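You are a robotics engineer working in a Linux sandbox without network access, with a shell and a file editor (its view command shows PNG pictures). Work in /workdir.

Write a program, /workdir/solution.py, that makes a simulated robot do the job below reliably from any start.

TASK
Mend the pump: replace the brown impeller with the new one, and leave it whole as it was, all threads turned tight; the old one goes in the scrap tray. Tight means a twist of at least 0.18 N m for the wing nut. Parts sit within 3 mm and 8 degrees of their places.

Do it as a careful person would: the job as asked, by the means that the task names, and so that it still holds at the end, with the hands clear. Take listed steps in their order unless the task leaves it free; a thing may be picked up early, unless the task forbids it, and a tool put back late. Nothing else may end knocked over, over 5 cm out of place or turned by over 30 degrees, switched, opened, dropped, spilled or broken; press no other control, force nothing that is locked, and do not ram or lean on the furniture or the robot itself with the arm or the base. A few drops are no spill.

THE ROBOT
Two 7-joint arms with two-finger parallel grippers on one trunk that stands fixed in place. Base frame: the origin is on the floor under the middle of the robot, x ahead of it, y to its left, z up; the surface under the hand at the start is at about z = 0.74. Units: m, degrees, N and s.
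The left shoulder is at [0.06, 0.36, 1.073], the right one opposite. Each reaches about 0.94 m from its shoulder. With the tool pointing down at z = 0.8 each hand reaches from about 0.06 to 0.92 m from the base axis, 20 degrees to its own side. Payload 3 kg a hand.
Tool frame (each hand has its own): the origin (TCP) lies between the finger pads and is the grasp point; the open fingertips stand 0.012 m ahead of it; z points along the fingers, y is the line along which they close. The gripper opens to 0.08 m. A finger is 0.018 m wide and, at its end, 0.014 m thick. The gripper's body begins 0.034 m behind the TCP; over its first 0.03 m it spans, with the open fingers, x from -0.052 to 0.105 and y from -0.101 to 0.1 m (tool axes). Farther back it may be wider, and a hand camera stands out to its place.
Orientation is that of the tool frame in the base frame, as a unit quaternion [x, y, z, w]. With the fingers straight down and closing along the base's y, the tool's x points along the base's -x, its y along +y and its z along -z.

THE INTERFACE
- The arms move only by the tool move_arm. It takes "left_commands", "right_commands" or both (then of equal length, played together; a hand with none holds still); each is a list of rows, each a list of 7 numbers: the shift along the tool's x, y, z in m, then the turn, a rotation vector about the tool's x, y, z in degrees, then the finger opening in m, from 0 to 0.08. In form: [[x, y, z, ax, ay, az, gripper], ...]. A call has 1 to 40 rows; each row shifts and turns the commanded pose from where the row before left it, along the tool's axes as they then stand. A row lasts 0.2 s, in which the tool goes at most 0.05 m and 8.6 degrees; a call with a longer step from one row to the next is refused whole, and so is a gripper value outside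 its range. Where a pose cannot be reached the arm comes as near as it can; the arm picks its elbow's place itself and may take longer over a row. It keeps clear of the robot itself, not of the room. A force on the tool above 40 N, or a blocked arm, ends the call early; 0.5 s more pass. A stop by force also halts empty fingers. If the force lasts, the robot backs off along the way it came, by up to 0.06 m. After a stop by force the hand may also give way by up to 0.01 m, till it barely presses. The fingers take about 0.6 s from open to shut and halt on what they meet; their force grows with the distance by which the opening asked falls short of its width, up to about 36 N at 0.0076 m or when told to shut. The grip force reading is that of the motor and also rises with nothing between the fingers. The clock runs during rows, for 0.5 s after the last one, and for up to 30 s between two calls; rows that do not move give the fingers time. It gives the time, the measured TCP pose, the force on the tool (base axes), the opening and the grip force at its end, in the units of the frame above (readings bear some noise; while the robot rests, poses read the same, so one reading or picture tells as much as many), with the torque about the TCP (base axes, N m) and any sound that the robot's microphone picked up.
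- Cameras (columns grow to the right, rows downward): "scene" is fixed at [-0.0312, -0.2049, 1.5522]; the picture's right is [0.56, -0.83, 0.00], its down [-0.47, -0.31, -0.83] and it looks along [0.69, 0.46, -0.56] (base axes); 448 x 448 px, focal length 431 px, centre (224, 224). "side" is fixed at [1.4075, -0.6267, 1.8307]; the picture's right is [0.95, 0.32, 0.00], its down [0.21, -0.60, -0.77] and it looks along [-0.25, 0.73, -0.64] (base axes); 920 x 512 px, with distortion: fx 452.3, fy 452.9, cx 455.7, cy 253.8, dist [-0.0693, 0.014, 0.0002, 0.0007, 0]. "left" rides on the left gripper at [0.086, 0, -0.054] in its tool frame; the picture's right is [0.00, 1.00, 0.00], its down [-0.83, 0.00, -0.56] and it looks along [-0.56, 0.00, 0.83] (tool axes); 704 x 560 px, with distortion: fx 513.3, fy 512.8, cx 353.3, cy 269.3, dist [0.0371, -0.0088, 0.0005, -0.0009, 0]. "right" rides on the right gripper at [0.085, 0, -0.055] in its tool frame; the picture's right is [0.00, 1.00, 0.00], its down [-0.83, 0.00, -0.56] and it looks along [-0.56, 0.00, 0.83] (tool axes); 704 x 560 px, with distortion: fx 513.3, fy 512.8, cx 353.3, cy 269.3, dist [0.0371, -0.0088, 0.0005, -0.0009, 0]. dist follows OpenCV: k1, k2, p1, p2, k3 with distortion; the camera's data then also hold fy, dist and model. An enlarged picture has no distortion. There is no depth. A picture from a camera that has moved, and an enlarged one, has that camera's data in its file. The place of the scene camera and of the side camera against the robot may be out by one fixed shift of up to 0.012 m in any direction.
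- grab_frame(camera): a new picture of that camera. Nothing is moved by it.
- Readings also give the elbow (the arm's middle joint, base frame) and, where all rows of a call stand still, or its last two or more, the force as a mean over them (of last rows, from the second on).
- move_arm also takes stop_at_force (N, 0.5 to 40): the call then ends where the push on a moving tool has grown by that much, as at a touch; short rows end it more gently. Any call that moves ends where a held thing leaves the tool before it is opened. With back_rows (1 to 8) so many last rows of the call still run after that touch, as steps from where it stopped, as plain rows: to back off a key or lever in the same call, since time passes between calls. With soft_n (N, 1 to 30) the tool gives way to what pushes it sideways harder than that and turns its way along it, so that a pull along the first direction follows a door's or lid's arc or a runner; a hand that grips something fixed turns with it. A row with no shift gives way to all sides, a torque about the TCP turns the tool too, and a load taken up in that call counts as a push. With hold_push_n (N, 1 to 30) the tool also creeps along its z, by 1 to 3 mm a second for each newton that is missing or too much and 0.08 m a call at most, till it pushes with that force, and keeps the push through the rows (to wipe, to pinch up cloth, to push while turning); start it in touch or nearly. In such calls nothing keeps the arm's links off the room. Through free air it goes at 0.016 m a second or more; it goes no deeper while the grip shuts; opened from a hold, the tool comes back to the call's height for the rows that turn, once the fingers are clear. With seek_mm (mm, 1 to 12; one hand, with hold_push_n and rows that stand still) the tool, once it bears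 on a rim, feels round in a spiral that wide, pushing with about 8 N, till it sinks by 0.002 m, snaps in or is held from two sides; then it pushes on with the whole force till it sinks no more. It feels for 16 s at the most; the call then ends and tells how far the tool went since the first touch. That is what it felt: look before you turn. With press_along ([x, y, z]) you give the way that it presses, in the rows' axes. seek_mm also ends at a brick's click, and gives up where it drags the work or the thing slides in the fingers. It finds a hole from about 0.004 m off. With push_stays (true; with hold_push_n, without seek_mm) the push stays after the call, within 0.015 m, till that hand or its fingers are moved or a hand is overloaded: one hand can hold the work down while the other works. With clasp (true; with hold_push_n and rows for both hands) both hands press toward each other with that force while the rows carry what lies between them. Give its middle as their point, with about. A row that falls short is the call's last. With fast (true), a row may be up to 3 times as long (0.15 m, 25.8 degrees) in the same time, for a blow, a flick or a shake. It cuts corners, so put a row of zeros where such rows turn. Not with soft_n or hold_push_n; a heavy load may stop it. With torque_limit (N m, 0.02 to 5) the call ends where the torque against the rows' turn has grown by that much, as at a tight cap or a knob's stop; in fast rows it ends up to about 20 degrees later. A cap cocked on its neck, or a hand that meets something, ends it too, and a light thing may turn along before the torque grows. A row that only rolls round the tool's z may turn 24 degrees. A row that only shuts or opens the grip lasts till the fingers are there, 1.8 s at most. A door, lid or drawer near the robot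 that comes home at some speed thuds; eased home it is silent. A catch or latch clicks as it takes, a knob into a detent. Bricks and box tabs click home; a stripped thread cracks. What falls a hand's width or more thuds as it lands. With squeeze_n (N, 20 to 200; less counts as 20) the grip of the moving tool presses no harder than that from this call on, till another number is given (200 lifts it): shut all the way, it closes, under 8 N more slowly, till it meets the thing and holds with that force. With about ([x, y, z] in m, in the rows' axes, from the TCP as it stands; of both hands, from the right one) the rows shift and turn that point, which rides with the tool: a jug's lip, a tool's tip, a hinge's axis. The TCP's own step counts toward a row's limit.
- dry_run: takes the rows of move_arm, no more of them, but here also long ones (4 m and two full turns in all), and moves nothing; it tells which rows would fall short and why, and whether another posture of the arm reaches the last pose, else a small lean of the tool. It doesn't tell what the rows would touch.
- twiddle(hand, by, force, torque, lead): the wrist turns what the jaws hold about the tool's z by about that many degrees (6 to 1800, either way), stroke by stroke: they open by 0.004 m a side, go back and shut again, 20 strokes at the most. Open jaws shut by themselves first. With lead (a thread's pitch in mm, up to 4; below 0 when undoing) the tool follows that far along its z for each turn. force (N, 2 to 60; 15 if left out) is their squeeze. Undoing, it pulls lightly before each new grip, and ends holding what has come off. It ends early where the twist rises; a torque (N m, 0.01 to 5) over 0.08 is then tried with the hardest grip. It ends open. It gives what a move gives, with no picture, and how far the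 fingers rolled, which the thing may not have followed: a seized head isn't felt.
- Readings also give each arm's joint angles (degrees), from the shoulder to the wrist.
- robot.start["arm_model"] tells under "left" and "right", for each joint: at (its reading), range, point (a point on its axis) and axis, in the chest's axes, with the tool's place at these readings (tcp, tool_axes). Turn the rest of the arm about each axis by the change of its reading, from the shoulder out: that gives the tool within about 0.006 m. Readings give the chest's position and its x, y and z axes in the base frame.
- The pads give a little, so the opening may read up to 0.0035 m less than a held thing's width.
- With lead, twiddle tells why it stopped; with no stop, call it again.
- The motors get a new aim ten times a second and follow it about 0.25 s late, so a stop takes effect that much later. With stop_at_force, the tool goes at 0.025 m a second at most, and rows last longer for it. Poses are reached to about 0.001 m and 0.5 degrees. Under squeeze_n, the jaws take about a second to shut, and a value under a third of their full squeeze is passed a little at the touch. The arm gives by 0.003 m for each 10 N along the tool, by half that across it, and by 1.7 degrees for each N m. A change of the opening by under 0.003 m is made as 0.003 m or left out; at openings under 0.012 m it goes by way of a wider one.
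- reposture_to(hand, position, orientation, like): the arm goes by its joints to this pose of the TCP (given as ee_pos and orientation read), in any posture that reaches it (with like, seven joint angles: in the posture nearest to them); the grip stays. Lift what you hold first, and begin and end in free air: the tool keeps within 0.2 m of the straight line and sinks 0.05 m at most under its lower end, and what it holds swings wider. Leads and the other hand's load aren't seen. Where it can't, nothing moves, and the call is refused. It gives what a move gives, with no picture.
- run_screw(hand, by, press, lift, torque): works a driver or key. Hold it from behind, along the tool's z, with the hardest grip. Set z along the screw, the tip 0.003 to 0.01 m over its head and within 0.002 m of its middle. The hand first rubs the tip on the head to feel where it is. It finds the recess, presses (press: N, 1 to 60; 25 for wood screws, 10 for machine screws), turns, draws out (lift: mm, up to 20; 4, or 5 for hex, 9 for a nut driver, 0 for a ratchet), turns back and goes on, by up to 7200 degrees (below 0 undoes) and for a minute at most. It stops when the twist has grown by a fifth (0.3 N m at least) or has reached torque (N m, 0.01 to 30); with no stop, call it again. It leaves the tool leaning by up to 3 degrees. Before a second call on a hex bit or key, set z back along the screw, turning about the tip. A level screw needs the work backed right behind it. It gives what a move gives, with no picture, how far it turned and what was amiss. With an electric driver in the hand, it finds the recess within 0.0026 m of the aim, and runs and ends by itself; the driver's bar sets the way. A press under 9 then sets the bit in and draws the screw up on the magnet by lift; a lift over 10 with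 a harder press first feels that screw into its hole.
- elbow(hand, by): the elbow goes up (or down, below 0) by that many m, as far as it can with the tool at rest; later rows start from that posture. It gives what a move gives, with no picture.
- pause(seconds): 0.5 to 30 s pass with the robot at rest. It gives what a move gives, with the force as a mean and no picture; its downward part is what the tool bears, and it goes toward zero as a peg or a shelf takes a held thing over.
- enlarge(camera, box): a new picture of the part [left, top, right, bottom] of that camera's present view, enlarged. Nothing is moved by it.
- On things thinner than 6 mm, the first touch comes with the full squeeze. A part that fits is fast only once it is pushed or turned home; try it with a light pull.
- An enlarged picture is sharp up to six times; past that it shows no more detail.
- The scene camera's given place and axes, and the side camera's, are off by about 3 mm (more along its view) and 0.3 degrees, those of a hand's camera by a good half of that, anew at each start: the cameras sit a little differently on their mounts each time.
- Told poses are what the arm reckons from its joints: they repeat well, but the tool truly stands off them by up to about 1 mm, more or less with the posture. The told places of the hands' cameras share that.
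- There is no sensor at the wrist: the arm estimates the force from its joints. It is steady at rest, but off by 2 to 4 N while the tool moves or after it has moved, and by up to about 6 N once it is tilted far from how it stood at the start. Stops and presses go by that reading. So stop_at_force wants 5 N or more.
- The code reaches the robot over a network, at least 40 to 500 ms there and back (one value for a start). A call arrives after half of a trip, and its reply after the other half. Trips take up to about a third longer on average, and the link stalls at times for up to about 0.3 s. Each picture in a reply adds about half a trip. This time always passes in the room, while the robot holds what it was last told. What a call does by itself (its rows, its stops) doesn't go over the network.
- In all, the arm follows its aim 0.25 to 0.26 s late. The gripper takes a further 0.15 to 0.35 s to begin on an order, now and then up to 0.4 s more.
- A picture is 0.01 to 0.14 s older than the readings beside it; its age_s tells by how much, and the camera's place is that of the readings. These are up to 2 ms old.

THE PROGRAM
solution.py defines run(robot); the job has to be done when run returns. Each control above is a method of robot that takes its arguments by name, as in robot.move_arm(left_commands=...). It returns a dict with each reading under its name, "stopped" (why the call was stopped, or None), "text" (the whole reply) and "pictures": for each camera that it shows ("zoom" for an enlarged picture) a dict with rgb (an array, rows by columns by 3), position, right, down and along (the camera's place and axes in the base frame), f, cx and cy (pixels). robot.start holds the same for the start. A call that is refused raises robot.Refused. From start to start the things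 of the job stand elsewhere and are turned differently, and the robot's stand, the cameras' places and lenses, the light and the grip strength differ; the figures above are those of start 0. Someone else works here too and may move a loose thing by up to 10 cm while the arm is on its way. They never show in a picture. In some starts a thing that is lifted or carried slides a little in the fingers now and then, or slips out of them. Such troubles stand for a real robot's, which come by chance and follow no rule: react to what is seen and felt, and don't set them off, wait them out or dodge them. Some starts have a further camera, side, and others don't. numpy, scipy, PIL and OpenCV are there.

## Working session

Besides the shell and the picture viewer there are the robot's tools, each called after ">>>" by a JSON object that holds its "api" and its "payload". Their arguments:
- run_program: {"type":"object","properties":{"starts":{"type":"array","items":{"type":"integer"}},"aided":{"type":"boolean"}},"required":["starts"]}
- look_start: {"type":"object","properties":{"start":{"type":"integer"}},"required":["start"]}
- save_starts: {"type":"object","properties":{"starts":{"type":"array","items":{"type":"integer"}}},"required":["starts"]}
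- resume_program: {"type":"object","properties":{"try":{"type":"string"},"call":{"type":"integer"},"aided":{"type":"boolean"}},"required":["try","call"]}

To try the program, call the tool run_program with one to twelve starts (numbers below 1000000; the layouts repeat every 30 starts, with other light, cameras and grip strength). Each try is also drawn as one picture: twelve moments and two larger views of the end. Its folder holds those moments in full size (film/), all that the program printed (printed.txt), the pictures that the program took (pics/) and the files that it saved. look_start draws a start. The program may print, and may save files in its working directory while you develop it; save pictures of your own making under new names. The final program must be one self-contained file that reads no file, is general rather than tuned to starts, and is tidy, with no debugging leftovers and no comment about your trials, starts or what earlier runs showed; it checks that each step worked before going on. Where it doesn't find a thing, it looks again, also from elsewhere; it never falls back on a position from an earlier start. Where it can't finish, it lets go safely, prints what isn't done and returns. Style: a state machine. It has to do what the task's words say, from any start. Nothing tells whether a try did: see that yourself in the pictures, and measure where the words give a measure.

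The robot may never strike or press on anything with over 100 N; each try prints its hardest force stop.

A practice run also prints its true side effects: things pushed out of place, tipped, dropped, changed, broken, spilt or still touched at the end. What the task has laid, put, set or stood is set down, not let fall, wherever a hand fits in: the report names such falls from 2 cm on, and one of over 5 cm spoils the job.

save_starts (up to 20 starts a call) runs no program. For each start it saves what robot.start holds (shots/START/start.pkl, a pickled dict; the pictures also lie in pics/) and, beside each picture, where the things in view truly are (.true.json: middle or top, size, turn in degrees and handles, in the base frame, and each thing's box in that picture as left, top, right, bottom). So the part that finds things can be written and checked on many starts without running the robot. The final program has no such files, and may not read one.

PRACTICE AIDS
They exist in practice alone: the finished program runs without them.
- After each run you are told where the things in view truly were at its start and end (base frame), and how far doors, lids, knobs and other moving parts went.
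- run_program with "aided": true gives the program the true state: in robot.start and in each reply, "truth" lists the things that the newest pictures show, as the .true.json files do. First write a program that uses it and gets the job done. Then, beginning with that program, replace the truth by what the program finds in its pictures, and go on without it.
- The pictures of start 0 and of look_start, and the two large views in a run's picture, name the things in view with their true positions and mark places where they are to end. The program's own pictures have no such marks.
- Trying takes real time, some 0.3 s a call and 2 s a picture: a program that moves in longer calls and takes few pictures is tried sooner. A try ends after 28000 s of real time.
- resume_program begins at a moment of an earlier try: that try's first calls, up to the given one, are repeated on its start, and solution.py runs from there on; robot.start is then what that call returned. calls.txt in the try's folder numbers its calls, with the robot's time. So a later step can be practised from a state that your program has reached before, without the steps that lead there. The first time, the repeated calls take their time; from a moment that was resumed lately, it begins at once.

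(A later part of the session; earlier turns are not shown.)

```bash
            if guess is None:
                self.search(part)
                continue
            self.found(part, guess.pose)
            if distance(part.pose, before) < 0.008 and np.linalg.norm(gap(part.pose, before)[3:]) < 0.2:
                grasp, before = part.pose @ inverse(before) @ grasp, part.pose
                arm.go(grasp @ pose((0, 0, 0.028)))
                close = arm.look(part.middle, 1.4 * part.shape.radius) if part.is_small else self.look(arm)
                guess = self.refit([view, close], part, sigma)
                if guess and self.refit([close], part, sigma):
                    self.found(part, guess.pose)
                    return part.pose @ inverse(before) @ grasp
        raise Trouble(f'the {part.name} does not keep still')

    def grasp(self, arm, part, goals=()):
        """Shuts the fingers on the part where it is."""
        grasp = levelled(self.hover(arm, part, goals))
        above = grasp @ pose((0, 0, 0.016))
        arm.line(above, 0.02).rest(2).run()
        arm.settle(above)
        if arm.lower(0.016) > 0.003:
            raise Trouble(f'the fingers met something beside the {part.name}')
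        arm.jaws(0).rest(2).run()
        note('grasp', part.name, arm.width, arm.force)  # dev
        if not part.fits_jaws(arm.width):
            raise Trouble(f'the fingers missed the {part.name}')
        part.grip = inverse(arm.pose) @ part.pose
        part.grip[1, 3] = 0

    def take(self, arm, part):
        arm.load, part.place = part, 'hand'

    def pick(self, arm, part, goals=()):
        self.grasp(arm, part, goals)
        self.take(arm, part)
        arm.line(raised(arm.aim, 0.035), 0.012).rest(2).run()

    # -- setting down

    def places_for(self, part, wish):
        """Places on the bare board with room for the part, those with the least `wish(points)` first."""
        need = part.shape.radius + (0.018 if part.is_small else 0.008)
        room = self.bench.room(part)[::2, ::2]
        cells = GRID[::2, ::2][room >= need]
        cost = wish(cells) - 1.5 * np.minimum(room[room >= need] - need, 0.02)
        cost += 2 * np.maximum(np.linalg.norm(cells[:, :2] - self.arm.shoulder[:2], axis=1) - 0.7, 0)
        return cells[np.argsort(cost)]

    def aside(self, part):
        """A wish for places near the pump that leave room to work on it and on the other parts."""
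        bench = self.bench

        def away(cells, other, enough):
            return np.maximum(enough - np.linalg.norm(cells[:, :2] - other[:2], axis=1), 0)

        def wish(cells):
            cost = 0.5 * np.linalg.norm(cells[:, :2] - bench.motor.pose[:2, 3], axis=1)
            cost += 3 * away(cells, bench.motor.pose[:, 3], 0.19)
            if part is bench.housing:
                return cost + sum(away(cells, p.pose[:, 3], 0.17) for p in (bench.new, bench.tray) if p.place == 'bench')
            if bench.old.place == bench.housing.place == 'pump':
                for kept in self.places_for(bench.housing, self.aside(bench.housing))[:1]:
                    cost += 6 * away(cells, kept, 0.11)
            return cost
        return wish

    def drop_pose(self, arm, part, point, obstacles, enough=0.012):
        """The pose in which this arm can stand the part on `point`, or None."""
        best, best_merit = None, -np.inf
        for roll in range(-120, 121, 30):
            hand = upright(*point, arm.middle_yaw(point) + roll)
            frame = hand @ upright(0, 0, 0, heading(part.grip))
            hand = frame @ inverse(part.grip)
            if arm.reaches(hand, 0.015):
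                room = clearance(hand, part.opening, obstacles)
                merit = min(room, 0.03) - 0.00005 * abs(wrap(heading(hand) - heading(arm.aim)))
                if room >= enough and merit > best_merit:
                    best, best_merit = frame, merit
        return best

    def put_aside(self, arm, taker=None):
        """Stands the part on the bare board, where `taker` too can pick it up."""
        part = arm.load
        for _ in range(5):
            obstacles = self.bench.obstacles(part)
            for point in self.places_for(part, self.aside(part)):
                if arm.spare_reach(pose(point)) > 0.02 and (not taker or taker.spare_reach(pose(point)) > 0.025):
                    frame = self.drop_pose(arm, part, point, obstacles)
                    if frame is not None and (not taker or self.grasp_for(taker, part, frame) is not None):
                        break
            else:
                raise Trouble(f'there is no room for the {part.name}')
            self.travel(arm, raised(frame @ inverse(part.grip), 0.04))
            view = self.look(arm)
            cell = tuple(np.round((point[:2] - GRID[0, 0, :2]) / CELL).astype(int))
            if self.bench.room(part)[cell] > part.shape.radius:
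                self.sight_load(arm, None if part.is_small else view)
                if self.set_down(arm, frame, 'bench'):
                    return
                self.bench.bare[np.linalg.norm(GRID - point, axis=-1) < part.shape.radius] = False
        raise Trouble(f'the {part.name} could not be set down')

    def set_down(self, arm, frame, place):
        """Lowers the part into `frame` and lets go, unless it meets something on the way."""
        part = arm.load
        hand = frame @ inverse(part.grip)
        if lean(hand) > 4 and clearance(hand, part.opening, self.bench.obstacles(part)) < 0.006:
            hand = upright(*hand[:3, 3], heading(hand))
        arm.go(raised(hand, 0.03))
        arm.line(raised(hand, -0.8 * MM), 0.005).rest(2).run(stop_at_force=GUARD_FORCE)
        note('set down', part.name, 'short', round((arm.pose[2, 3] - hand[2, 3]) * 1000, 1), arm.force, where(frame))  # dev
        if arm.pose[2, 3] - hand[2, 3] > 0.005:
            arm.line(raised(arm.aim, 0.04)).rest(1).run()
            return False
        arm.load, part.place, part.pose = None, place, frame
        arm.jaws(part.opening).rest(1).line(raised(arm.aim, 0.045), 0.02).run()
        return True
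EOF
cat > src/g_job.py <<'EOF'


# ---------------------------------------------------------------- the job

SLOT = 0.007           # an opening that drops over the nut's wings
SLOT_PLAY = 12         # degrees that the fingers turn before they take the wings along
WING_CLEAR = 0.014     # the lift that takes the fingertips over the wings
TIGHT = 0.18           # N m
PROBES = [(0, 0), (0, 0), (0.7, 0), (-0.7, 0), (0, 0.7), (0, -0.7), (1.4, 0), (-1.4, 0)]  # mm


class Repair(Worker):
    """The state machine: each state is a method that returns the name of the next one."""

    def __init__(self, robot):
        super().__init__(robot)
        self.home = None
        self.tight = set()

    def work(self):
        state, troubles = 'survey', {}
        while state != 'done':
            entered(self, state)  # dev
            try:
                state = getattr(self, state)()
            except Trouble as trouble:
                print(f'{state}: {trouble}')
                troubles[state] = troubles.get(state, 0) + 1
                if troubles[state] > 5:
                    return self.give_up(state)
                try:
                    self.recover()
                except Trouble as trouble:
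                    print(f'recovering: {trouble}')

    def give_up(self, state):
        print('Not done: from', state)

    def recover(self):
        """Empties and lifts the hands, and finds what was lost."""
        for arm in (self.arm, self.other(self.arm)):
            arm.queue, arm.aim = [], arm.pose
            if arm.aim[2, 3] < self.safe_height(arm):
                if not arm.load:
                    arm.jaws(min(max(arm.opening, arm.width + 0.005), 0.08))
                arm.line(raised(arm.aim, self.safe_height(arm) - arm.aim[2, 3]), 0.015).run()
            if arm.load:
                self.put_aside(arm)
        for part in self.bench.parts:
            if part.place == 'lost' and part.pose is not None:
                self.search(part)

    # -- states

    def survey(self):
        bench = self.bench
        wanted = (bench.motor, bench.tray, bench.new)
        bench.motor.pose = np.eye(4)
        for part in (bench.housing, bench.old, *bench.nuts):
            part.place, part.pose = 'pump', pose((0, 0, -9))
        best = {}
        for count, view in enumerate(self.search_views(None)):
            for part in wanted:
                guess = self.spot(view, part)
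                if guess and guess.support > best.get(part, 0):
                    best[part] = guess.support
                    self.found(part, guess.pose)
                    for seated in (bench.housing, bench.old, *bench.nuts) if part is bench.motor else ():
                        seated.pose = bench.seat(seated)
            if count >= 1 and len(best) == len(wanted):
                self.arm = max((self.left, self.right), key=self.spare_at_studs)
                return 'calibrate'
        raise Trouble('not found: ' + ', '.join(part.name for part in wanted if part not in best))

    def calibrate(self):
        self.calibrate_camera(self.arm, self.bench.motor, PUMP)
        self.home = self.bench.motor.pose
        return 'draw_pump_near'

    def draw_pump_near(self):
        bench, arm = self.bench, self.arm
        if self.spare_at_studs(arm) < 0.02:
            inward = np.r_[unit(arm.shoulder[:2] - bench.motor.pose[:2, 3]), 0]
            self.slide_pump(bench.motor.pose[:3, 3] + inward * (0.028 - self.spare_at_studs(arm)))
            if self.spare_at_studs(arm) < 0.015:
                raise Trouble('the pump is still too far away')
        return 'take_off_nuts'

    def take_off_nuts(self):
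        for nut in self.bench.nuts:
            if nut.place == 'pump':
                self.unscrew(nut)
                self.put_aside(self.arm)
                return 'take_off_nuts'
        return 'take_off_housing'

    def take_off_housing(self):
        arm, housing = self.arm, self.bench.housing
        if housing.place == 'pump':
            self.grasp(arm, housing)
            start = arm.pose
            self.take(arm, housing)
            if not arm.rise(0.036, 0.004).rest(2).run(stop_at_force=GUARD_FORCE):
                arm.line(start, 0.004).run()
                arm.load, housing.place = None, 'pump'
                raise Trouble('the housing sticks')
            self.put_aside(arm)
        return 'pull_old_impeller'

    def pull_old_impeller(self):
        arm, bench = self.arm, self.bench
        if bench.old.place == 'pump':
            self.grasp(arm, bench.old)
            start = arm.aim
            for _ in range(8):  # dev
                arm.rise(0.0025).rest(2).run(); note('pull', round((arm.pose[2, 3] - start[2, 3]) * 1000, 1), arm.force, arm.width)  # dev
            arm.line(raised(start, 0.022), 0.002).rest().run()
            motor = Guess(MOTOR, bench.motor.pose, spread(3, 1, 0.5, 3))
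            fit([motor], [view := arm.look()], (4, 2, 1), [(IMPELLER, arm.pose @ bench.old.grip, 0.001)])
            shown('pulled', view, motor); note('pulled', arm.force, arm.width)  # dev
            if motor.score < 0.5 or not bench.old.fits_jaws(arm.width):
                arm.line(start, 0.003).run()
                raise Trouble('the brown impeller did not come off')
            self.take(arm, bench.old)
        return 'scrap_old_impeller'

    def scrap_old_impeller(self):
        bench = self.bench
        old, tray = bench.old, bench.tray
        for _ in range(8):
            arm = next((a for a in (self.left, self.right) if a.load is old), None)
            if old.place == 'tray':
                return 'fit_new_impeller'
            if arm is None:
                able = [a for a in (self.arm, self.other(self.arm)) if self.grasp_for(a, old) is not None]
                if not able:
                    raise Trouble('neither hand can get at the brown impeller')
                self.fetch(next((a for a in able if self.tray_pose(a) is not None), able[0]), old)
            elif (frame := self.tray_pose(arm)) is None:
                self.put_aside(arm, self.other(arm))
            else:
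                self.travel(arm, raised(frame @ inverse(old.grip), 0.1))
                view, before = self.look(arm), tray.pose
                guess = self.refit([view], tray, spread(8, 1, 0.5, 8)) or self.spot(view, tray)
                if guess is None:
                    self.search(tray)
                    continue
                self.found(tray, guess.pose)
                if distance(before, tray.pose) < 0.012:
                    self.set_down(arm, tray.pose @ inverse(before) @ frame, 'tray')
        raise Trouble('the brown impeller is not in the tray')

    def fit_new_impeller(self):
        arm, bench = self.arm, self.bench
        new = bench.new
        if new.place != 'pump':
            seats = [bench.seat(new) @ upright(0, 0, 0, yaw) for yaw in (0, 90, 180, 270)]
            self.bring(new, seats)
            quarter = min(range(4), key=lambda k: abs(arm.roll_of(seats[k] @ inverse(new.grip)) + arm.middle_roll))
            self.slip_over(new, lambda: bench.seat(new) @ upright(0, 0, SHAFT_TOP - IMPELLER_SEAT, 90 * quarter))
            hand = bench.seat(new) @ upright(0, 0, 0, 90 * quarter) @ inverse(new.grip)
            arm.load, new.place, new.pose = None, 'pump', hand @ new.grip
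            self.push_home(hand)
            arm.jaws(new.opening).rest(1).line(raised(arm.aim, 0.07), 0.02).rest().run()
        view = self.look(arm)
        self.sight_pump(view)
        guess = self.refit([arm.look(new.middle, 0.04)], new, spread(0.2, 5, 0.5, 5))
        note('new seated', guess and where(inverse(bench.seat(new)) @ guess.pose))  # dev
        return 'fit_housing'

    def fit_housing(self):
        arm, bench = self.arm, self.bench
        housing = bench.housing
        if housing.place != 'pump':
            self.bring(housing, [bench.seat(housing)])
            self.slip_over(housing, lambda: raised(bench.seat(housing), STUD_TOP - HOUSING_SEAT))
            hand = bench.seat(housing) @ inverse(housing.grip)
            short = arm.lower(arm.pose[2, 3] - hand[2, 3] + 1 * MM, 0.003)
            note('housing short', short, arm.force)  # dev
            if short > 0.003:
                raise Trouble('the housing does not go down the studs')
            arm.load, housing.place, housing.pose = None, 'pump', bench.seat(housing)
            arm.jaws(housing.opening).rest(1).line(raised(arm.aim, 0.06), 0.02).rest().run()
        self.sight_pump(self.look(arm))
        note('housing seated', where(inverse(bench.seat(housing)) @ housing.pose))  # dev
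        return 'put_on_nuts'

    def put_on_nuts(self):
        for nut in self.bench.nuts:
            if nut not in self.tight:
                if nut.place != 'pump':
                    self.start_nut(nut)
                self.screw_down(nut)
                self.tighten(nut)
                self.tight.add(nut)
                return 'put_on_nuts'
        return 'put_pump_back'

    def put_pump_back(self):
        if distance(self.bench.motor.pose, self.home) > 0.01:
            self.slide_pump(self.home[:3, 3])
        return 'inspect'

    def inspect(self):
        self.park(self.left)
        self.park(self.right)
        return 'done'

    # -- steps

    def spare_at_studs(self, arm):
        return min(arm.spare_reach(raised(self.bench.seat(nut), nut.grip_height)) for nut in self.bench.nuts)

    def slide_pump(self, point):
        """Slides the closed pump over the board by the housing's neck."""
        arm, bench = self.arm, self.bench
        self.grasp(arm, bench.housing)
        shift = np.r_[point[:2] - bench.motor.pose[:2, 3], 0]
        arm.rise(1.2 * MM).line(pose(shift) @ arm.aim, 0.004).rest(1).rise(-1.2 * MM).rest(2).run()
        bench.put_motor(pose(shift) @ bench.motor.pose)
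        arm.jaws(bench.housing.opening).rest(1).line(raised(arm.aim, 0.07), 0.02).rest().run()
        self.sight_pump(self.look(arm))

    def tray_pose(self, arm):
        """Where this arm can stand the brown impeller in the tray, or None."""
        old, tray = self.bench.old, self.bench.tray
        obstacles = self.bench.obstacles(old, tray)
        inward = np.r_[unit(arm.shoulder[:2] - tray.pose[:2, 3]), 0]
        for offset in (0, 0.01, 0.02):
            point = np.r_[tray.pose[:2, 3], BOARD_Z + TRAY_FLOOR] + offset * inward
            frame = self.drop_pose(arm, old, point, obstacles, 0.008)
            if frame is not None:
                return frame
        return None

    def fetch(self, arm, part, goals=()):
        if not arm.calibrated:
            self.calibrate_camera(arm, part, part.shape)
        self.pick(arm, part, goals)

    def bring(self, part, goals):
        """Gets the part into the working hand, straight and fit for one of the goals."""
        arm, helper = self.arm, self.other(self.arm)
        for _ in range(5):
            if self.grasp_for(arm, part, goals=goals) is not None:
                self.pick(arm, part, goals)
                if self.sight_load(arm) and lean(part.grip) < 3.5:
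                    return
                self.put_aside(arm)
            else:
                mover = arm if self.grasp_for(arm, part) is not None else helper
                self.fetch(mover, part)
                self.put_aside(mover, arm)
        raise Trouble(f'no good grip on the {part.name}')

    def slip_over(self, part, entry):
        """Brings the held part a little way onto its studs or shaft; `entry()` is its pose at their tips."""
        arm = self.arm
        for across, aside in PROBES:
            self.travel(arm, levelled(raised(entry() @ inverse(part.grip), 0.05)))
            self.sight_pump(self.look(arm))
            arm.go(raised(entry() @ inverse(part.grip), 0.012))
            if part.shape is NUT:
                view = arm.look(carry(entry(), (0, 0, 0.008)), 0.022)
                self.sight_stud(view, part)
                seen = self.sight_load(arm, view)
            else:
                view = self.look(arm)
                seen = self.sight_load(arm, None if part.is_small else view)
                self.sight_pump(view)
            if not seen or lean(part.grip) > 4:
                raise Trouble(f'the {part.name} has shifted in the fingers')
            above = raised(entry() @ inverse(part.grip), 1.5 * MM) @ pose((across * MM, aside * MM, 0))
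            arm.line(above, 0.006).rest(2).run()
            arm.settle(above)
            short = arm.lower(5 * MM, 0.0015)
            note('probe', part.name, across, aside, 'short', round(short * 1000, 1), arm.force, (gap(arm.pose, above)[:2] * 1000).round(1))  # dev
            if short < 1.5 * MM:
                return
        raise Trouble(f'the {part.name} does not find its place')

    def push_home(self, hand):
        """Presses the impeller down its shaft till it sinks no more."""
        arm = self.arm
        arm.rise(hand[2, 3] - arm.pose[2, 3], 0.002).rest(2).run()
        for _ in range(8):
            before = arm.pose[2, 3]
            arm.rise(-0.002).rest(2).run()
            note('push', round((arm.pose[2, 3] - hand[2, 3]) * 1000, 1), round((arm.pose[2, 3] - arm.aim[2, 3]) * 1000, 1), arm.force)  # dev
            pressed = arm.pose[2, 3] - arm.aim[2, 3]
            if pressed > 0.009 or (pressed > 0.006 and before - arm.pose[2, 3] < 0.5 * MM and arm.pose[2, 3] < hand[2, 3] + 1.2 * MM):
                break
        arm.rise(arm.pose[2, 3] - arm.aim[2, 3]).rest(1).run()

    # -- wing nuts

    def side_yaw(self, nut, roll=0):
        """A yaw of the hand over the nut's stud from which the camera sees the whole pump."""
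        stud = self.bench.seat(nut)[:3, 3]
        outward = np.degrees(np.arctan2(*(stud - self.bench.motor.pose[:3, 3])[1::-1]))
        middle = self.arm.middle_yaw(stud) + roll
        return middle + wrap(outward + 90 - middle, 180)

    def sight_stud(self, view, nut):
        """Corrects the pump's place by a close picture of one stud."""
        bench = self.bench
        foot = raised(bench.seat(nut), -NUT_SEAT)
        stud = Guess(STUD, foot, spread(0.3, 0.1, 0.02, 0.02))
        fit([stud], [view], (1, 0.6, 0.4), bench.others(bench.motor))
        shown('stud', view, stud); note('  stud moved', (gap(stud.pose, foot)[:3] * 1000).round(2))  # dev
        if stud.score > 0.5:
            bench.put_motor(pose(gap(stud.pose, foot)[:3]) @ bench.motor.pose)

    def sight_nut(self, nut):
        """Measures the nut on its stud. Returns how far it stands above its seat."""
        arm, bench = self.arm, self.bench
        arm.opening = SLOT
        self.travel(arm, upright(*bench.seat(nut)[:3, 3], self.side_yaw(nut)) @ pose((0, 0, nut.grip_height + 0.06)))
        self.sight_pump(self.look(arm))
        seat = bench.seat(nut)
        view = arm.look(carry(seat, (0, 0, 0.012)), 0.024)
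        poses = [frame for lift in (0, 3, 6) for frame in nut.turned(raised(seat, lift * MM), 15)]
        guess = locate(view, NUT, 'brass', [poses], 0, spread(0.12, 4, 1.5, 15), bench.others(nut))
        shown('nut', view, guess); note('  nut on stud', guess and where(inverse(seat) @ guess.pose))  # dev
        if not is_sure(guess, 0.6, 0.2):
            nut.place = 'lost'
            raise Trouble(f'{nut.name} is not on its stud')
        lift = guess.pose[2, 3] - seat[2, 3]
        nut.pose = upright(*seat[:2, 3], seat[2, 3] + lift, heading(guess.pose))
        return lift

    def over_wings(self, nut, way):
        """Queues the way to just over the wings, with the most room for turning `way` (+1 undoes).

        Returns the hand's pose on the wings and the degrees of the stroke from there.
        """
        arm = self.arm
        middle = arm.middle_yaw(nut.pose[:3, 3])
        roll = wrap(heading(nut.pose) - middle + 55 * way, 180) - 55 * way
        hand = upright(*nut.pose[:3, 3], middle + roll) @ pose((0, 0, nut.grip_height))
        if arm.aim[2, 3] < hand[2, 3] + WING_CLEAR / 2:
            arm.rise(WING_CLEAR)
        arm.roll(roll - arm.roll_of(arm.aim)).line(raised(hand, WING_CLEAR)).rest(1)
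        return hand, 90 * way - roll

    def turned_by(self, nut, degrees):
        """Follows the nut along its thread. Returns its rise."""
        seat = self.bench.seat(nut)[2, 3]
        rise = np.clip(nut.pose[2, 3] + THREAD_PITCH * degrees / 360, seat, seat + THREAD_LENGTH) - nut.pose[2, 3]
        nut.pose = nut.pose @ upright(0, 0, rise, degrees)
        return rise

    def grip_wings(self, nut, way):
        """Shuts the fingers on the wings. Returns the degrees of the stroke that they can make."""
        arm = self.arm
        hand, stroke = self.over_wings(nut, way)
        arm.rest(1).run()
        arm.settle(raised(hand, WING_CLEAR))
        if arm.lower(WING_CLEAR, 0.007) > 0.003:
            raise Trouble(f'the fingers do not drop over the wings of {nut.name}')
        arm.jaws(0).rest(1).run()
        if not nut.fits_jaws(arm.width):
            raise Trouble(f'the fingers missed the wings of {nut.name}')
        return stroke

    def spin(self, nut, way, strokes):
        """Turns the easy-running nut with the fingers a little open, half a turn at a time."""
        for _ in range(strokes):
            hand, stroke = self.over_wings(nut, way)
            self.arm.line(hand).roll(stroke + way * SLOT_PLAY, self.turned_by(nut, stroke))
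        self.arm.run(torque_limit=0.45)

    def unscrew(self, nut):
        """Runs the nut off its thread and lifts it from the stud."""
        arm = self.arm
        for _ in range(5):
            lift = self.sight_nut(nut)
            stroke = self.grip_wings(nut, 1)
            if lift > THREAD_LENGTH - 0.6 * MM:
                nut.grip = inverse(arm.pose) @ nut.pose
                if self.comes_off(nut):
                    return
            rise = self.turned_by(nut, stroke)
            arm.swing(nut.pose[:3, 3], 24, pace=6).rest(1).run(); note('loosen', arm.torque, arm.force)  # dev
            arm.roll(stroke - 24, rise).jaws(SLOT).rest(1)
            left = THREAD_LENGTH - lift - rise
            self.spin(nut, 1, int(np.ceil(2 * left / THREAD_PITCH)) + 1)
        raise Trouble(f'{nut.name} does not come off')

    def comes_off(self, nut):
        """Lifts the gripped nut from its stud if a light pull shows it free."""
        arm = self.arm
        start, rest = arm.aim, arm.pose
        for height in (0.003, 0.007):
            arm.line(raised(start, height), 0.002).rest(2).run()
            note('nut pull', round((arm.pose[2, 3] - rest[2, 3]) * 1000, 1), arm.force)  # dev
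            if arm.pose[2, 3] - rest[2, 3] < height - 1.4 * MM:
                arm.line(start, 0.002).rest(1).run()
                return False
        self.take(arm, nut)
        arm.rise(0.012, 0.004).run()
        return True

    def start_nut(self, nut):
        """Sets the nut on its stud and gives it its first turn."""
        arm, bench = self.arm, self.bench
        self.bring(nut, ())
        yaw = self.side_yaw(nut, 55) + heading(nut.grip)
        self.slip_over(nut, lambda: upright(*bench.seat(nut)[:2, 3], bench.motor.pose[2, 3] + STUD_TOP, yaw))
        seat = bench.seat(nut)
        nut.pose = upright(*seat[:2, 3], seat[2, 3] + THREAD_LENGTH, yaw)
        short = arm.lower((arm.pose @ nut.grip)[2, 3] - nut.pose[2, 3] + 1.2 * MM, 0.0015)
        note('nut down', round(short * 1000, 1), arm.force)  # dev
        arm.load, nut.place = None, 'pump'
        stroke = -140 - arm.roll_of(arm.aim)
        arm.swing(seat[:3, 3], stroke, self.turned_by(nut, stroke)).rest(1).run(torque_limit=0.3)
        note('nut started', stroke, round(((arm.pose @ nut.grip)[2, 3] - seat[2, 3]) * 1000, 1), arm.force, arm.torque)  # dev
        arm.jaws(SLOT).rest(1).run()

    def screw_down(self, nut):
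        """Runs the nut down to within a turn of its seat."""
        arm = self.arm
        for _ in range(6):
            lift = self.sight_nut(nut)
            if lift < 1.1 * THREAD_PITCH:
                return
            if lift < THREAD_LENGTH - 0.6 * MM:
                self.spin(nut, -1, int((lift - 0.45 * THREAD_PITCH) * 2 / THREAD_PITCH))
            else:
                stroke = self.grip_wings(nut, -1)
                arm.rise(-1.2 * MM).roll(stroke, self.turned_by(nut, stroke), 15).rest(1).run(torque_limit=0.3)
                arm.jaws(SLOT).rest(1).run()
        raise Trouble(f'{nut.name} does not run down its thread')

    def tighten(self, nut):
        """Turns the nut onto its seat and on, till the twist measures well over what counts as tight."""
        arm = self.arm
        for _ in range(6):
            stroke = self.grip_wings(nut, -1)
            before = arm.roll_of(arm.pose)
            free = arm.roll(stroke, pace=6).rest(1).run(torque_limit=0.2)
            self.turned_by(nut, arm.roll_of(arm.pose) - before)
            note('stroke', stroke, round(arm.roll_of(arm.pose) - before), arm.torque)  # dev
            if not free:
                arm.rest().run()
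                note('twist rest', arm.torque, round(heading(arm.pose), 2), round(heading(arm.aim), 2))  # dev
                slack = arm.torque
                for _ in range(8):
                    arm.roll(-1.2).rest().run()
                    note('twist', arm.torque, round(heading(arm.pose), 2), round(heading(arm.aim), 2))  # dev
                    if arm.torque - slack > 0.4:
                        break
                loaded = arm.torque
                arm.jaws(SLOT).rest().run()
                note('twist open', arm.torque, round(heading(arm.pose), 2), 'diff', round(loaded - arm.torque, 2))  # dev
                arm.rise(WING_CLEAR).run()
                return
            arm.jaws(SLOT).rest(1).run()
        raise Trouble(f'{nut.name} does not get tight')


def run(robot):
    Repair(robot).work()
EOF
python3 - <<'EOF'
s=open('/workdir/src/c_view.py').read()
s=s.replace('''def locate(view''','''def evidence_of(view, colour, others):
    """Plus one half where the picture has the colour, minus where not, 0 where known things cover it."""
    return np.where(view.covered(others, 0), 0, view.colours[colour] - 0.5).astype(np.float32)


def overlap_of(view, guess, colour, others):
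    return overlaps(view, guess.shape, evidence_of(view, colour, others), [guess.pose], 0)[0][0]


def locate(view''')
s=s.replace("    evidence = np.where(view.covered(others, 0), 0, view.colours[colour] - 0.5).astype(np.float32)\n","    evidence = evidence_of(view, colour, others)\n")
open('/workdir/src/c_view.py','w').write(s)
s=open('/workdir/src/e_bench.py').read()
s=s.replace("def seeds(self, view, part, shape, count):","def seeds(self, view, part, shape, count, others):").replace("~view.covered(self.others(part))","~view.covered(others)")
s=s.replace("        self.pose, self.place, self.grip = None, 'lost', None\n","        self.pose, self.place, self.grip = None, 'lost', None\n        self.attitudes, self.spins = ATTITUDES.get(shape, ((), ()))\n")
s=s.replace("\n\nclass Part:","""

# How the small parts may lie other than upright, and the turns about their own axis that look different then.
ATTITUDES = {
    IMPELLER: ([pose((0, 0, -4 * MM), turn('y', 20))], (0, 22, 45, 68)),
    NUT: ([pose((0, 10 * MM, 6.8 * MM), turn('x', 105.5))], (0,)),
}


class Part:""",1)
open('/workdir/src/e_bench.py','w').write(s)
EOF
cat > src/z_dev.py <<'EOF'


# ---- development only
import pickle, base64, sys, time, json
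DEV = dict(robot=None, calls=0, n=0, log=None, time=0, truth=[])
def note(*a):
    line = '%5.0f #%d ' % (DEV['time'], DEV['calls']) + ' '.join(str(x) for x in a)
    if DEV['log']: DEV['log'].write(line + '\n'); DEV['log'].flush()
    else: print(line)
def where(f): return '(%.1f %.1f %.1f) y%.1f t%.1f' % (*(f[:3, 3] * 1000), heading(f), lean(f))
def shown(tag, view, guess):
    note(tag, *(['none'] if guess is None else [where(guess.pose), 's%.2f o%.2f n%d' % (guess.score, guess.overlap, guess.support)]), 'v%d' % DEV['n'])
    if guess is not None and DEV['log']:
        p = view.edges_of(guess.shape, guess.pose)[0]
        DEV.setdefault('fits', []).append((DEV['n'], tag, view.project(carry(guess.pose, p)).astype(np.float32)))
class Proxy:
    def __init__(s, robot): s.__dict__['r'] = robot
    def __getattr__(s, k):
        v = getattr(s.r, k)
        if k in ('start', 'Refused') or not callable(v): return v
        def call(**kw):
            r = v(**kw); DEV['calls'] += 1; DEV['time'] = r.get('time', DEV['time'])
            if r.get('truth'): DEV['truth'] = r['truth']
            for l in r['text'].split('\n'):
                if any(w in l for w in ('sound', 'thud', 'click', 'crack', 'heard')): note('SOUND', l[:150])
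            return r
        return call
_look = Arm.look
def look_dev(self, at=None, radius=0.0):
    v = _look(self, at, radius); DEV['n'] += 1
    if DEV['log']:
        DEV.setdefault('views', {})[DEV['n']] = dict(call=DEV['calls'], side=self.side, told=v.told, camera=v.camera, hand=v.hand, focal=v.focal, centre=v.centre, dist=v.dist, width=self.width, tint=v.tint, truth=DEV['truth'], zoom=at is not None)
    return v
Arm.look = look_dev
SHAPES = dict(MOTOR=MOTOR, HOUSING=HOUSING, NUT=NUT, IMPELLER=IMPELLER, TRAY=TRAY)
def plain(job):
    P = job.bench.parts; ix = lambda p: None if p is None else P.index(p)
    return dict(parts=[(p.pose, p.place, p.grip) for p in P], bare=np.packbits(job.bench.bare), board=np.packbits(job.bench.board), main=job.arm.side, home=job.home, tight=[ix(p) for p in job.tight],
                arms={a.side: dict(reading={k: v for k, v in a.reading.items() if k not in ('pictures', 'truth', 'arm_model')}, mount=a.mount, correction=a.correction, calibrated=a.calibrated, tint=a.tint, aim=a.aim, opening=a.opening, load=ix(a.load), shoulder=a.shoulder, middle_roll=a.middle_roll, lens={**a.lens, 'rgb': None}) for a in (job.left, job.right)})
def restore(robot, d):
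    job = Repair.__new__(Repair); job.bench = Bench(); P = job.bench.parts
    for p, v in zip(P, d['parts']): p.pose, p.place, p.grip = v
    for k in ('bare', 'board'): setattr(job.bench, k, np.unpackbits(d[k])[:job.bench.bare.size].reshape(job.bench.bare.shape) > 0)
    for side, v in d['arms'].items():
        a = Arm.__new__(Arm); a.__dict__.update(v, robot=robot, side=side, queue=[], load=None if v['load'] is None else P[v['load']]); a.lens['rgb'] = np.zeros((560, 704, 3), np.uint8); setattr(job, side, a)
    job.arm = getattr(job, d['main']); job.home = d['home']; job.tight = {P[i] for i in d['tight']}
    return job
def dump():
    if DEV['log']: pickle.dump({k: DEV.get(k) for k in ('views', 'fits', 'ckpt')}, open('dev.pkl', 'wb'))
class Enough(BaseException): pass
def entered(job, state):
    note('=====', state)
    DEV.setdefault('ckpt', {})[DEV['calls']] = (state, plain(job)); dump()
    if state == STOP_AT: raise Enough()
def run(robot):
    DEV['log'] = open('log.txt', 'w'); px = Proxy(robot)
    import builtins
    globals()['print'] = lambda *a: (builtins.print(*a), note('PRINT', *a))
    try:
        if RESUME:
            DEV['calls'], state, d = pickle.loads(base64.b64decode(RESUME)); job = restore(px, d)
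            EXTRA(job, state)
        else: EXTRA(Repair(px), 'survey')
    except Enough: pass
    finally: dump()
def EXTRA(job, state): job.work(state)
EOF
sed -i "s/    def work(self):/    def work(self, state='survey'):/; s/state, troubles = 'survey', {}/troubles = {}/" src/g_job.py
cat > build.py <<'EOF'
import sys,glob,re,pickle,base64,argparse
p=argparse.ArgumentParser(); p.add_argument('--final',action='store_true'); p.add_argument('--stop'); p.add_argument('--resume',nargs=2); p.add_argument('--extra'); p.add_argument('--out',default='/workdir/solution.py'); a=p.parse_args()
s=''.join(open(f).read() for f in sorted(glob.glob('/workdir/src/[0a-y]_*.py')))
if a.final:
    s=''.join(l for l in s.splitlines(True) if not l.rstrip().endswith('# dev'))
else:
    s+=open('/workdir/src/z_dev.py').read()+'STOP_AT = %r\n'%a.stop
    r=None
    if a.resume:
        c=pickle.load(open('/workdir/runs/%s/dev.pkl'%a.resume[0],'rb'))['ckpt']; k=int(a.resume[1]); r=base64.b64encode(pickle.dumps((k,*c[k]))).decode(); print('resume',k,c[k][0])
    s+='RESUME = %r\n'%r
    if a.extra: s+=open(a.extra).read()
compile(s,'solution.py','exec'); open(a.out,'w').write(s); print(len(s.splitlines()),'lines')
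EOF
python3 build.py --stop take_off_nuts
cat > tmp/t8.py <<'EOF'
import pickle,time,sys,json,glob
exec(open('/workdir/solution.py').read())
class R: pass
for s in range(20):
    r=R(); r.start=pickle.load(open('/workdir/shots/%d/start.pkl'%s,'rb'))
    r.grab_frame=lambda camera: r.start
    job=Repair(r); b=job.bench
    b.motor.pose=np.eye(4)
    for p in (b.housing,b.old,*b.nuts): p.place,p.pose='pump',pose((0,0,-9))
    T={}
    for f in glob.glob(f'/workdir/shots/{s}/pics/*.true.json'):
        for t in json.load(open(f))['things']:
            if 'centre' in t: T[t['name']]=t
    vs=[job.look(a) for a in (job.left,job.right)]
    shown=lambda tag,v,g: out.append('%s %s'%(tag[5:8],'none' if g is None else 'e%.0f y%.0f t%.0f s%.2f o%.2f n%d'%(np.linalg.norm(carry(g.pose,g.shape.middle)[:2]-T[n]['centre'][:2])*1000,wrap(heading(g.pose)-T[n]['yaw'],p.period),lean(g.pose),g.score,g.overlap,g.support)))
    out=[]; t0=time.time()
    for p,n in ((b.motor,'pump housing'),(b.tray,'scrap tray'),(b.new,'impeller')):
        if n not in T: continue
        for v in vs:
            g=job.spot(v,p)
            if g: out[-1]='*'+out[-1]; job.found(p,g.pose)
            if g and p is b.motor:
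                for q in (b.housing,b.old,*b.nuts): q.pose=b.seat(q)
    print(s,'%.1fs'%(time.time()-t0),' | '.join(out))
EOF
python3 tmp/t8.py
```

```text
1748 lines
0 1.6s *mot e6 y-0 t1 s0.67 o0.53 n354 | mot e4 y-1 t0 s0.46 o0.29 n103 | scr none | *scr e3 y-0 t0 s0.73 o0.88 n87 | new e443 y-19 t0 s0.27 o0.39 n51 | *new e2 y-0 t1 s0.73 o0.85 n133
1 1.5s *mot e6 y0 t0 s0.80 o0.51 n316 | mot e241 y14 t0 s0.43 o0.21 n117 | scr none | *scr e4 y0 t0 s0.77 o0.89 n89 | new e410 y-27 t31 s0.48 o0.39 n70 | *new e1 y-0 t0 s0.81 o0.89 n154
2 1.4s mot e282 y-4 t0 s0.47 o0.37 n97 | *mot e1 y-0 t0 s0.66 o0.52 n382 | scr none | *scr e2 y0 t0 s0.76 o0.86 n88 | new e492 y-17 t28 s0.40 o0.41 n65 | *new e4 y-0 t0 s0.81 o0.87 n149
3 1.9s *mot e4 y-1 t0 s0.69 o0.82 n464 | mot e277 y-164 t0 s0.21 o0.42 n87 | scr none | *scr e4 y0 t1 s0.71 o0.90 n79 | new e433 y32 t0 s0.33 o0.35 n58 | *new e4 y0 t0 s0.79 o0.86 n150
4 1.9s *mot e4 y-0 t0 s0.69 o0.85 n460 | mot e356 y39 t0 s0.22 o0.33 n134 | scr none | *scr e5 y1 t0 s0.93 o0.60 n61 | new e517 y2 t33 s0.42 o0.39 n64 | new e342 y-16 t1 s0.32 o0.33 n57
5 1.7s *mot e1 y-1 t0 s0.74 o0.73 n441 | mot e325 y30 t0 s0.29 o0.32 n72 | scr none | *scr e5 y-0 t0 s0.73 o0.87 n79 | new e433 y40 t0 s0.33 o0.42 n62 | *new e1 y0 t0 s0.64 o0.82 n121
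6 1.6s *mot e6 y0 t0 s0.73 o0.78 n474 | mot e252 y-5 t0 s0.26 o0.34 n55 | scr none | *scr e3 y-0 t0 s0.65 o0.92 n75 | new e504 y-7 t23 s0.41 o0.40 n68 | *new e4 y-1 t1 s0.82 o0.80 n141
7 1.6s *mot e4 y-0 t1 s0.71 o0.70 n463 | mot e395 y34 t0 s0.25 o0.34 n149 | scr none | *scr e6 y-0 t0 s0.62 o0.86 n77 | new e388 y18 t1 s0.27 o0.36 n48 | *new e2 y-0 t0 s0.80 o0.87 n148
8 1.8s *mot e6 y-0 t0 s0.84 o0.61 n411 | mot e260 y-125 t0 s0.24 o0.39 n91 | scr none | *scr e2 y0 t1 s0.67 o0.89 n75 | new e465 y-11 t0 s0.33 o0.41 n63 | *new e1 y0 t1 s0.70 o0.86 n131
9 1.4s *mot e3 y-0 t0 s0.58 o0.83 n388 | mot none | scr none | *scr e1 y0 t0 s0.55 o0.89 n63 | new e268 y-8 t20 s0.97 o0.43 n3 | *new e1 y0 t0 s0.67 o0.83 n122
10 1.6s *mot e4 y-0 t0 s0.76 o0.81 n444 | mot e283 y-131 t0 s0.30 o0.31 n111 | scr none | *scr e2 y-0 t0 s0.71 o0.89 n81 | new e201 y20 t22 s0.71 o0.36 n5 | *new e1 y-0 t1 s0.81 o0.88 n152
11 1.7s *mot e5 y-0 t0 s0.80 o0.85 n526 | mot e320 y-109 t0 s0.24 o0.36 n157 | scr none | *scr e5 y-0 t0 s0.76 o0.90 n100 | new e217 y-25 t27 s0.71 o0.34 n31 | *new e0 y-0 t0 s0.87 o0.87 n158
12 2.0s *mot e3 y0 t0 s0.74 o0.80 n496 | mot e281 y-133 t0 s0.25 o0.34 n125 | scr none | *scr e3 y0 t0 s0.73 o0.94 n97 | new e337 y26 t29 s0.41 o0.39 n7 | new e336 y45 t29 s0.37 o0.34 n63
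13 1.9s *mot e6 y0 t0 s0.62 o0.53 n316 | mot e23 y9 t0 s0.25 o0.23 n64 | scr e2 y0 t0 s0.69 o0.26 n24 | *scr e2 y-0 t0 s0.74 o0.89 n91 | *new e1 y1 t1 s0.63 o0.88 n120 | new e272 y-18 t20 s0.97 o0.38 n2
14 1.8s *mot e4 y-0 t0 s0.66 o0.61 n321 | mot e214 y-179 t0 s0.27 o0.46 n102 | scr none | *scr e5 y0 t0 s0.75 o0.93 n99 | new e286 y7 t26 s0.59 o0.31 n20 | new e285 y4 t13 s0.35 o0.36 n64
15 1.8s mot e14 y-15 t0 s0.27 o0.28 n84 | *mot e9 y0 t0 s0.74 o0.52 n335 | scr none | *scr e1 y-0 t0 s0.76 o0.89 n93 | new e463 y-36 t31 s0.38 o0.41 n63 | *new e3 y-0 t19 s0.89 o0.67 n132
16 1.5s *mot e2 y0 t0 s0.69 o0.81 n446 | mot e387 y160 t0 s0.26 o0.36 n139 | scr none | *scr e3 y0 t0 s0.64 o0.89 n78 | new e207 y28 t20 s0.99 o0.42 n1 | *new e1 y-0 t1 s0.83 o0.86 n151
17 1.9s *mot e4 y0 t0 s0.76 o0.78 n433 | mot e293 y-172 t0 s0.24 o0.33 n128 | scr none | *scr e1 y0 t0 s0.72 o0.90 n84 | new e426 y-34 t0 s0.31 o0.38 n60 | *new e1 y0 t1 s0.77 o0.83 n142
18 1.1s *mot e4 y-0 t0 s0.80 o0.56 n370 | mot none | scr none | *scr e1 y-0 t0 s0.77 o0.94 n92 | new e360 y9 t22 s0.36 o0.38 n55 | *new e2 y-1 t1 s0.90 o0.92 n168
19 1.9s *mot e3 y-0 t0 s0.70 o0.82 n452 | mot e333 y-165 t0 s0.25 o0.35 n101 | scr none | *scr e2 y-0 t0 s0.74 o0.90 n86 | new e253 y-27 t19 s0.99 o0.38 n5 | *new e2 y1 t0 s0.77 o0.86 n142
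```

```bash
cd /workdir && ls && wc -l src/* && cat build.py
```

```text
build.py
dev_parts.py
devv.py
lib0.py
lib1.py
mont.py
ortho.py
pics
runs
shots
solution.py
src
start0
tmp
  178 src/a_geom.py
   77 src/b_parts.py
  283 src/c_view.py
  200 src/d_arm.py
  147 src/e_bench.py
  332 src/f_see.py
  463 src/g_job.py
   66 src/z_dev.py
 1746 total
import sys,glob,re,pickle,base64,argparse
p=argparse.ArgumentParser(); p.add_argument('--final',action='store_true'); p.add_argument('--stop'); p.add_argument('--resume',nargs=2); p.add_argument('--extra'); p.add_argument('--out',default='/workdir/solution.py'); a=p.parse_args()
s=''.join(open(f).read() for f in sorted(glob.glob('/workdir/src/[0a-y]_*.py')))
if a.final:
    s=''.join(l for l in s.splitlines(True) if not l.rstrip().endswith('# dev'))
else:
    s+=open('/workdir/src/z_dev.py').read()+'STOP_AT = %r\n'%a.stop
    r=None
    if a.resume:
        c=pickle.load(open('/workdir/runs/%s/dev.pkl'%a.resume[0],'rb'))['ckpt']; k=int(a.resume[1]); r=base64.b64encode(pickle.dumps((k,*c[k]))).decode(); print('resume',k,c[k][0])
    s+='RESUME = %r\n'%r
    if a.extra: s+=open(a.extra).read()
compile(s,'solution.py','exec'); open(a.out,'w').write(s); print(len(s.splitlines()),'lines')
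```

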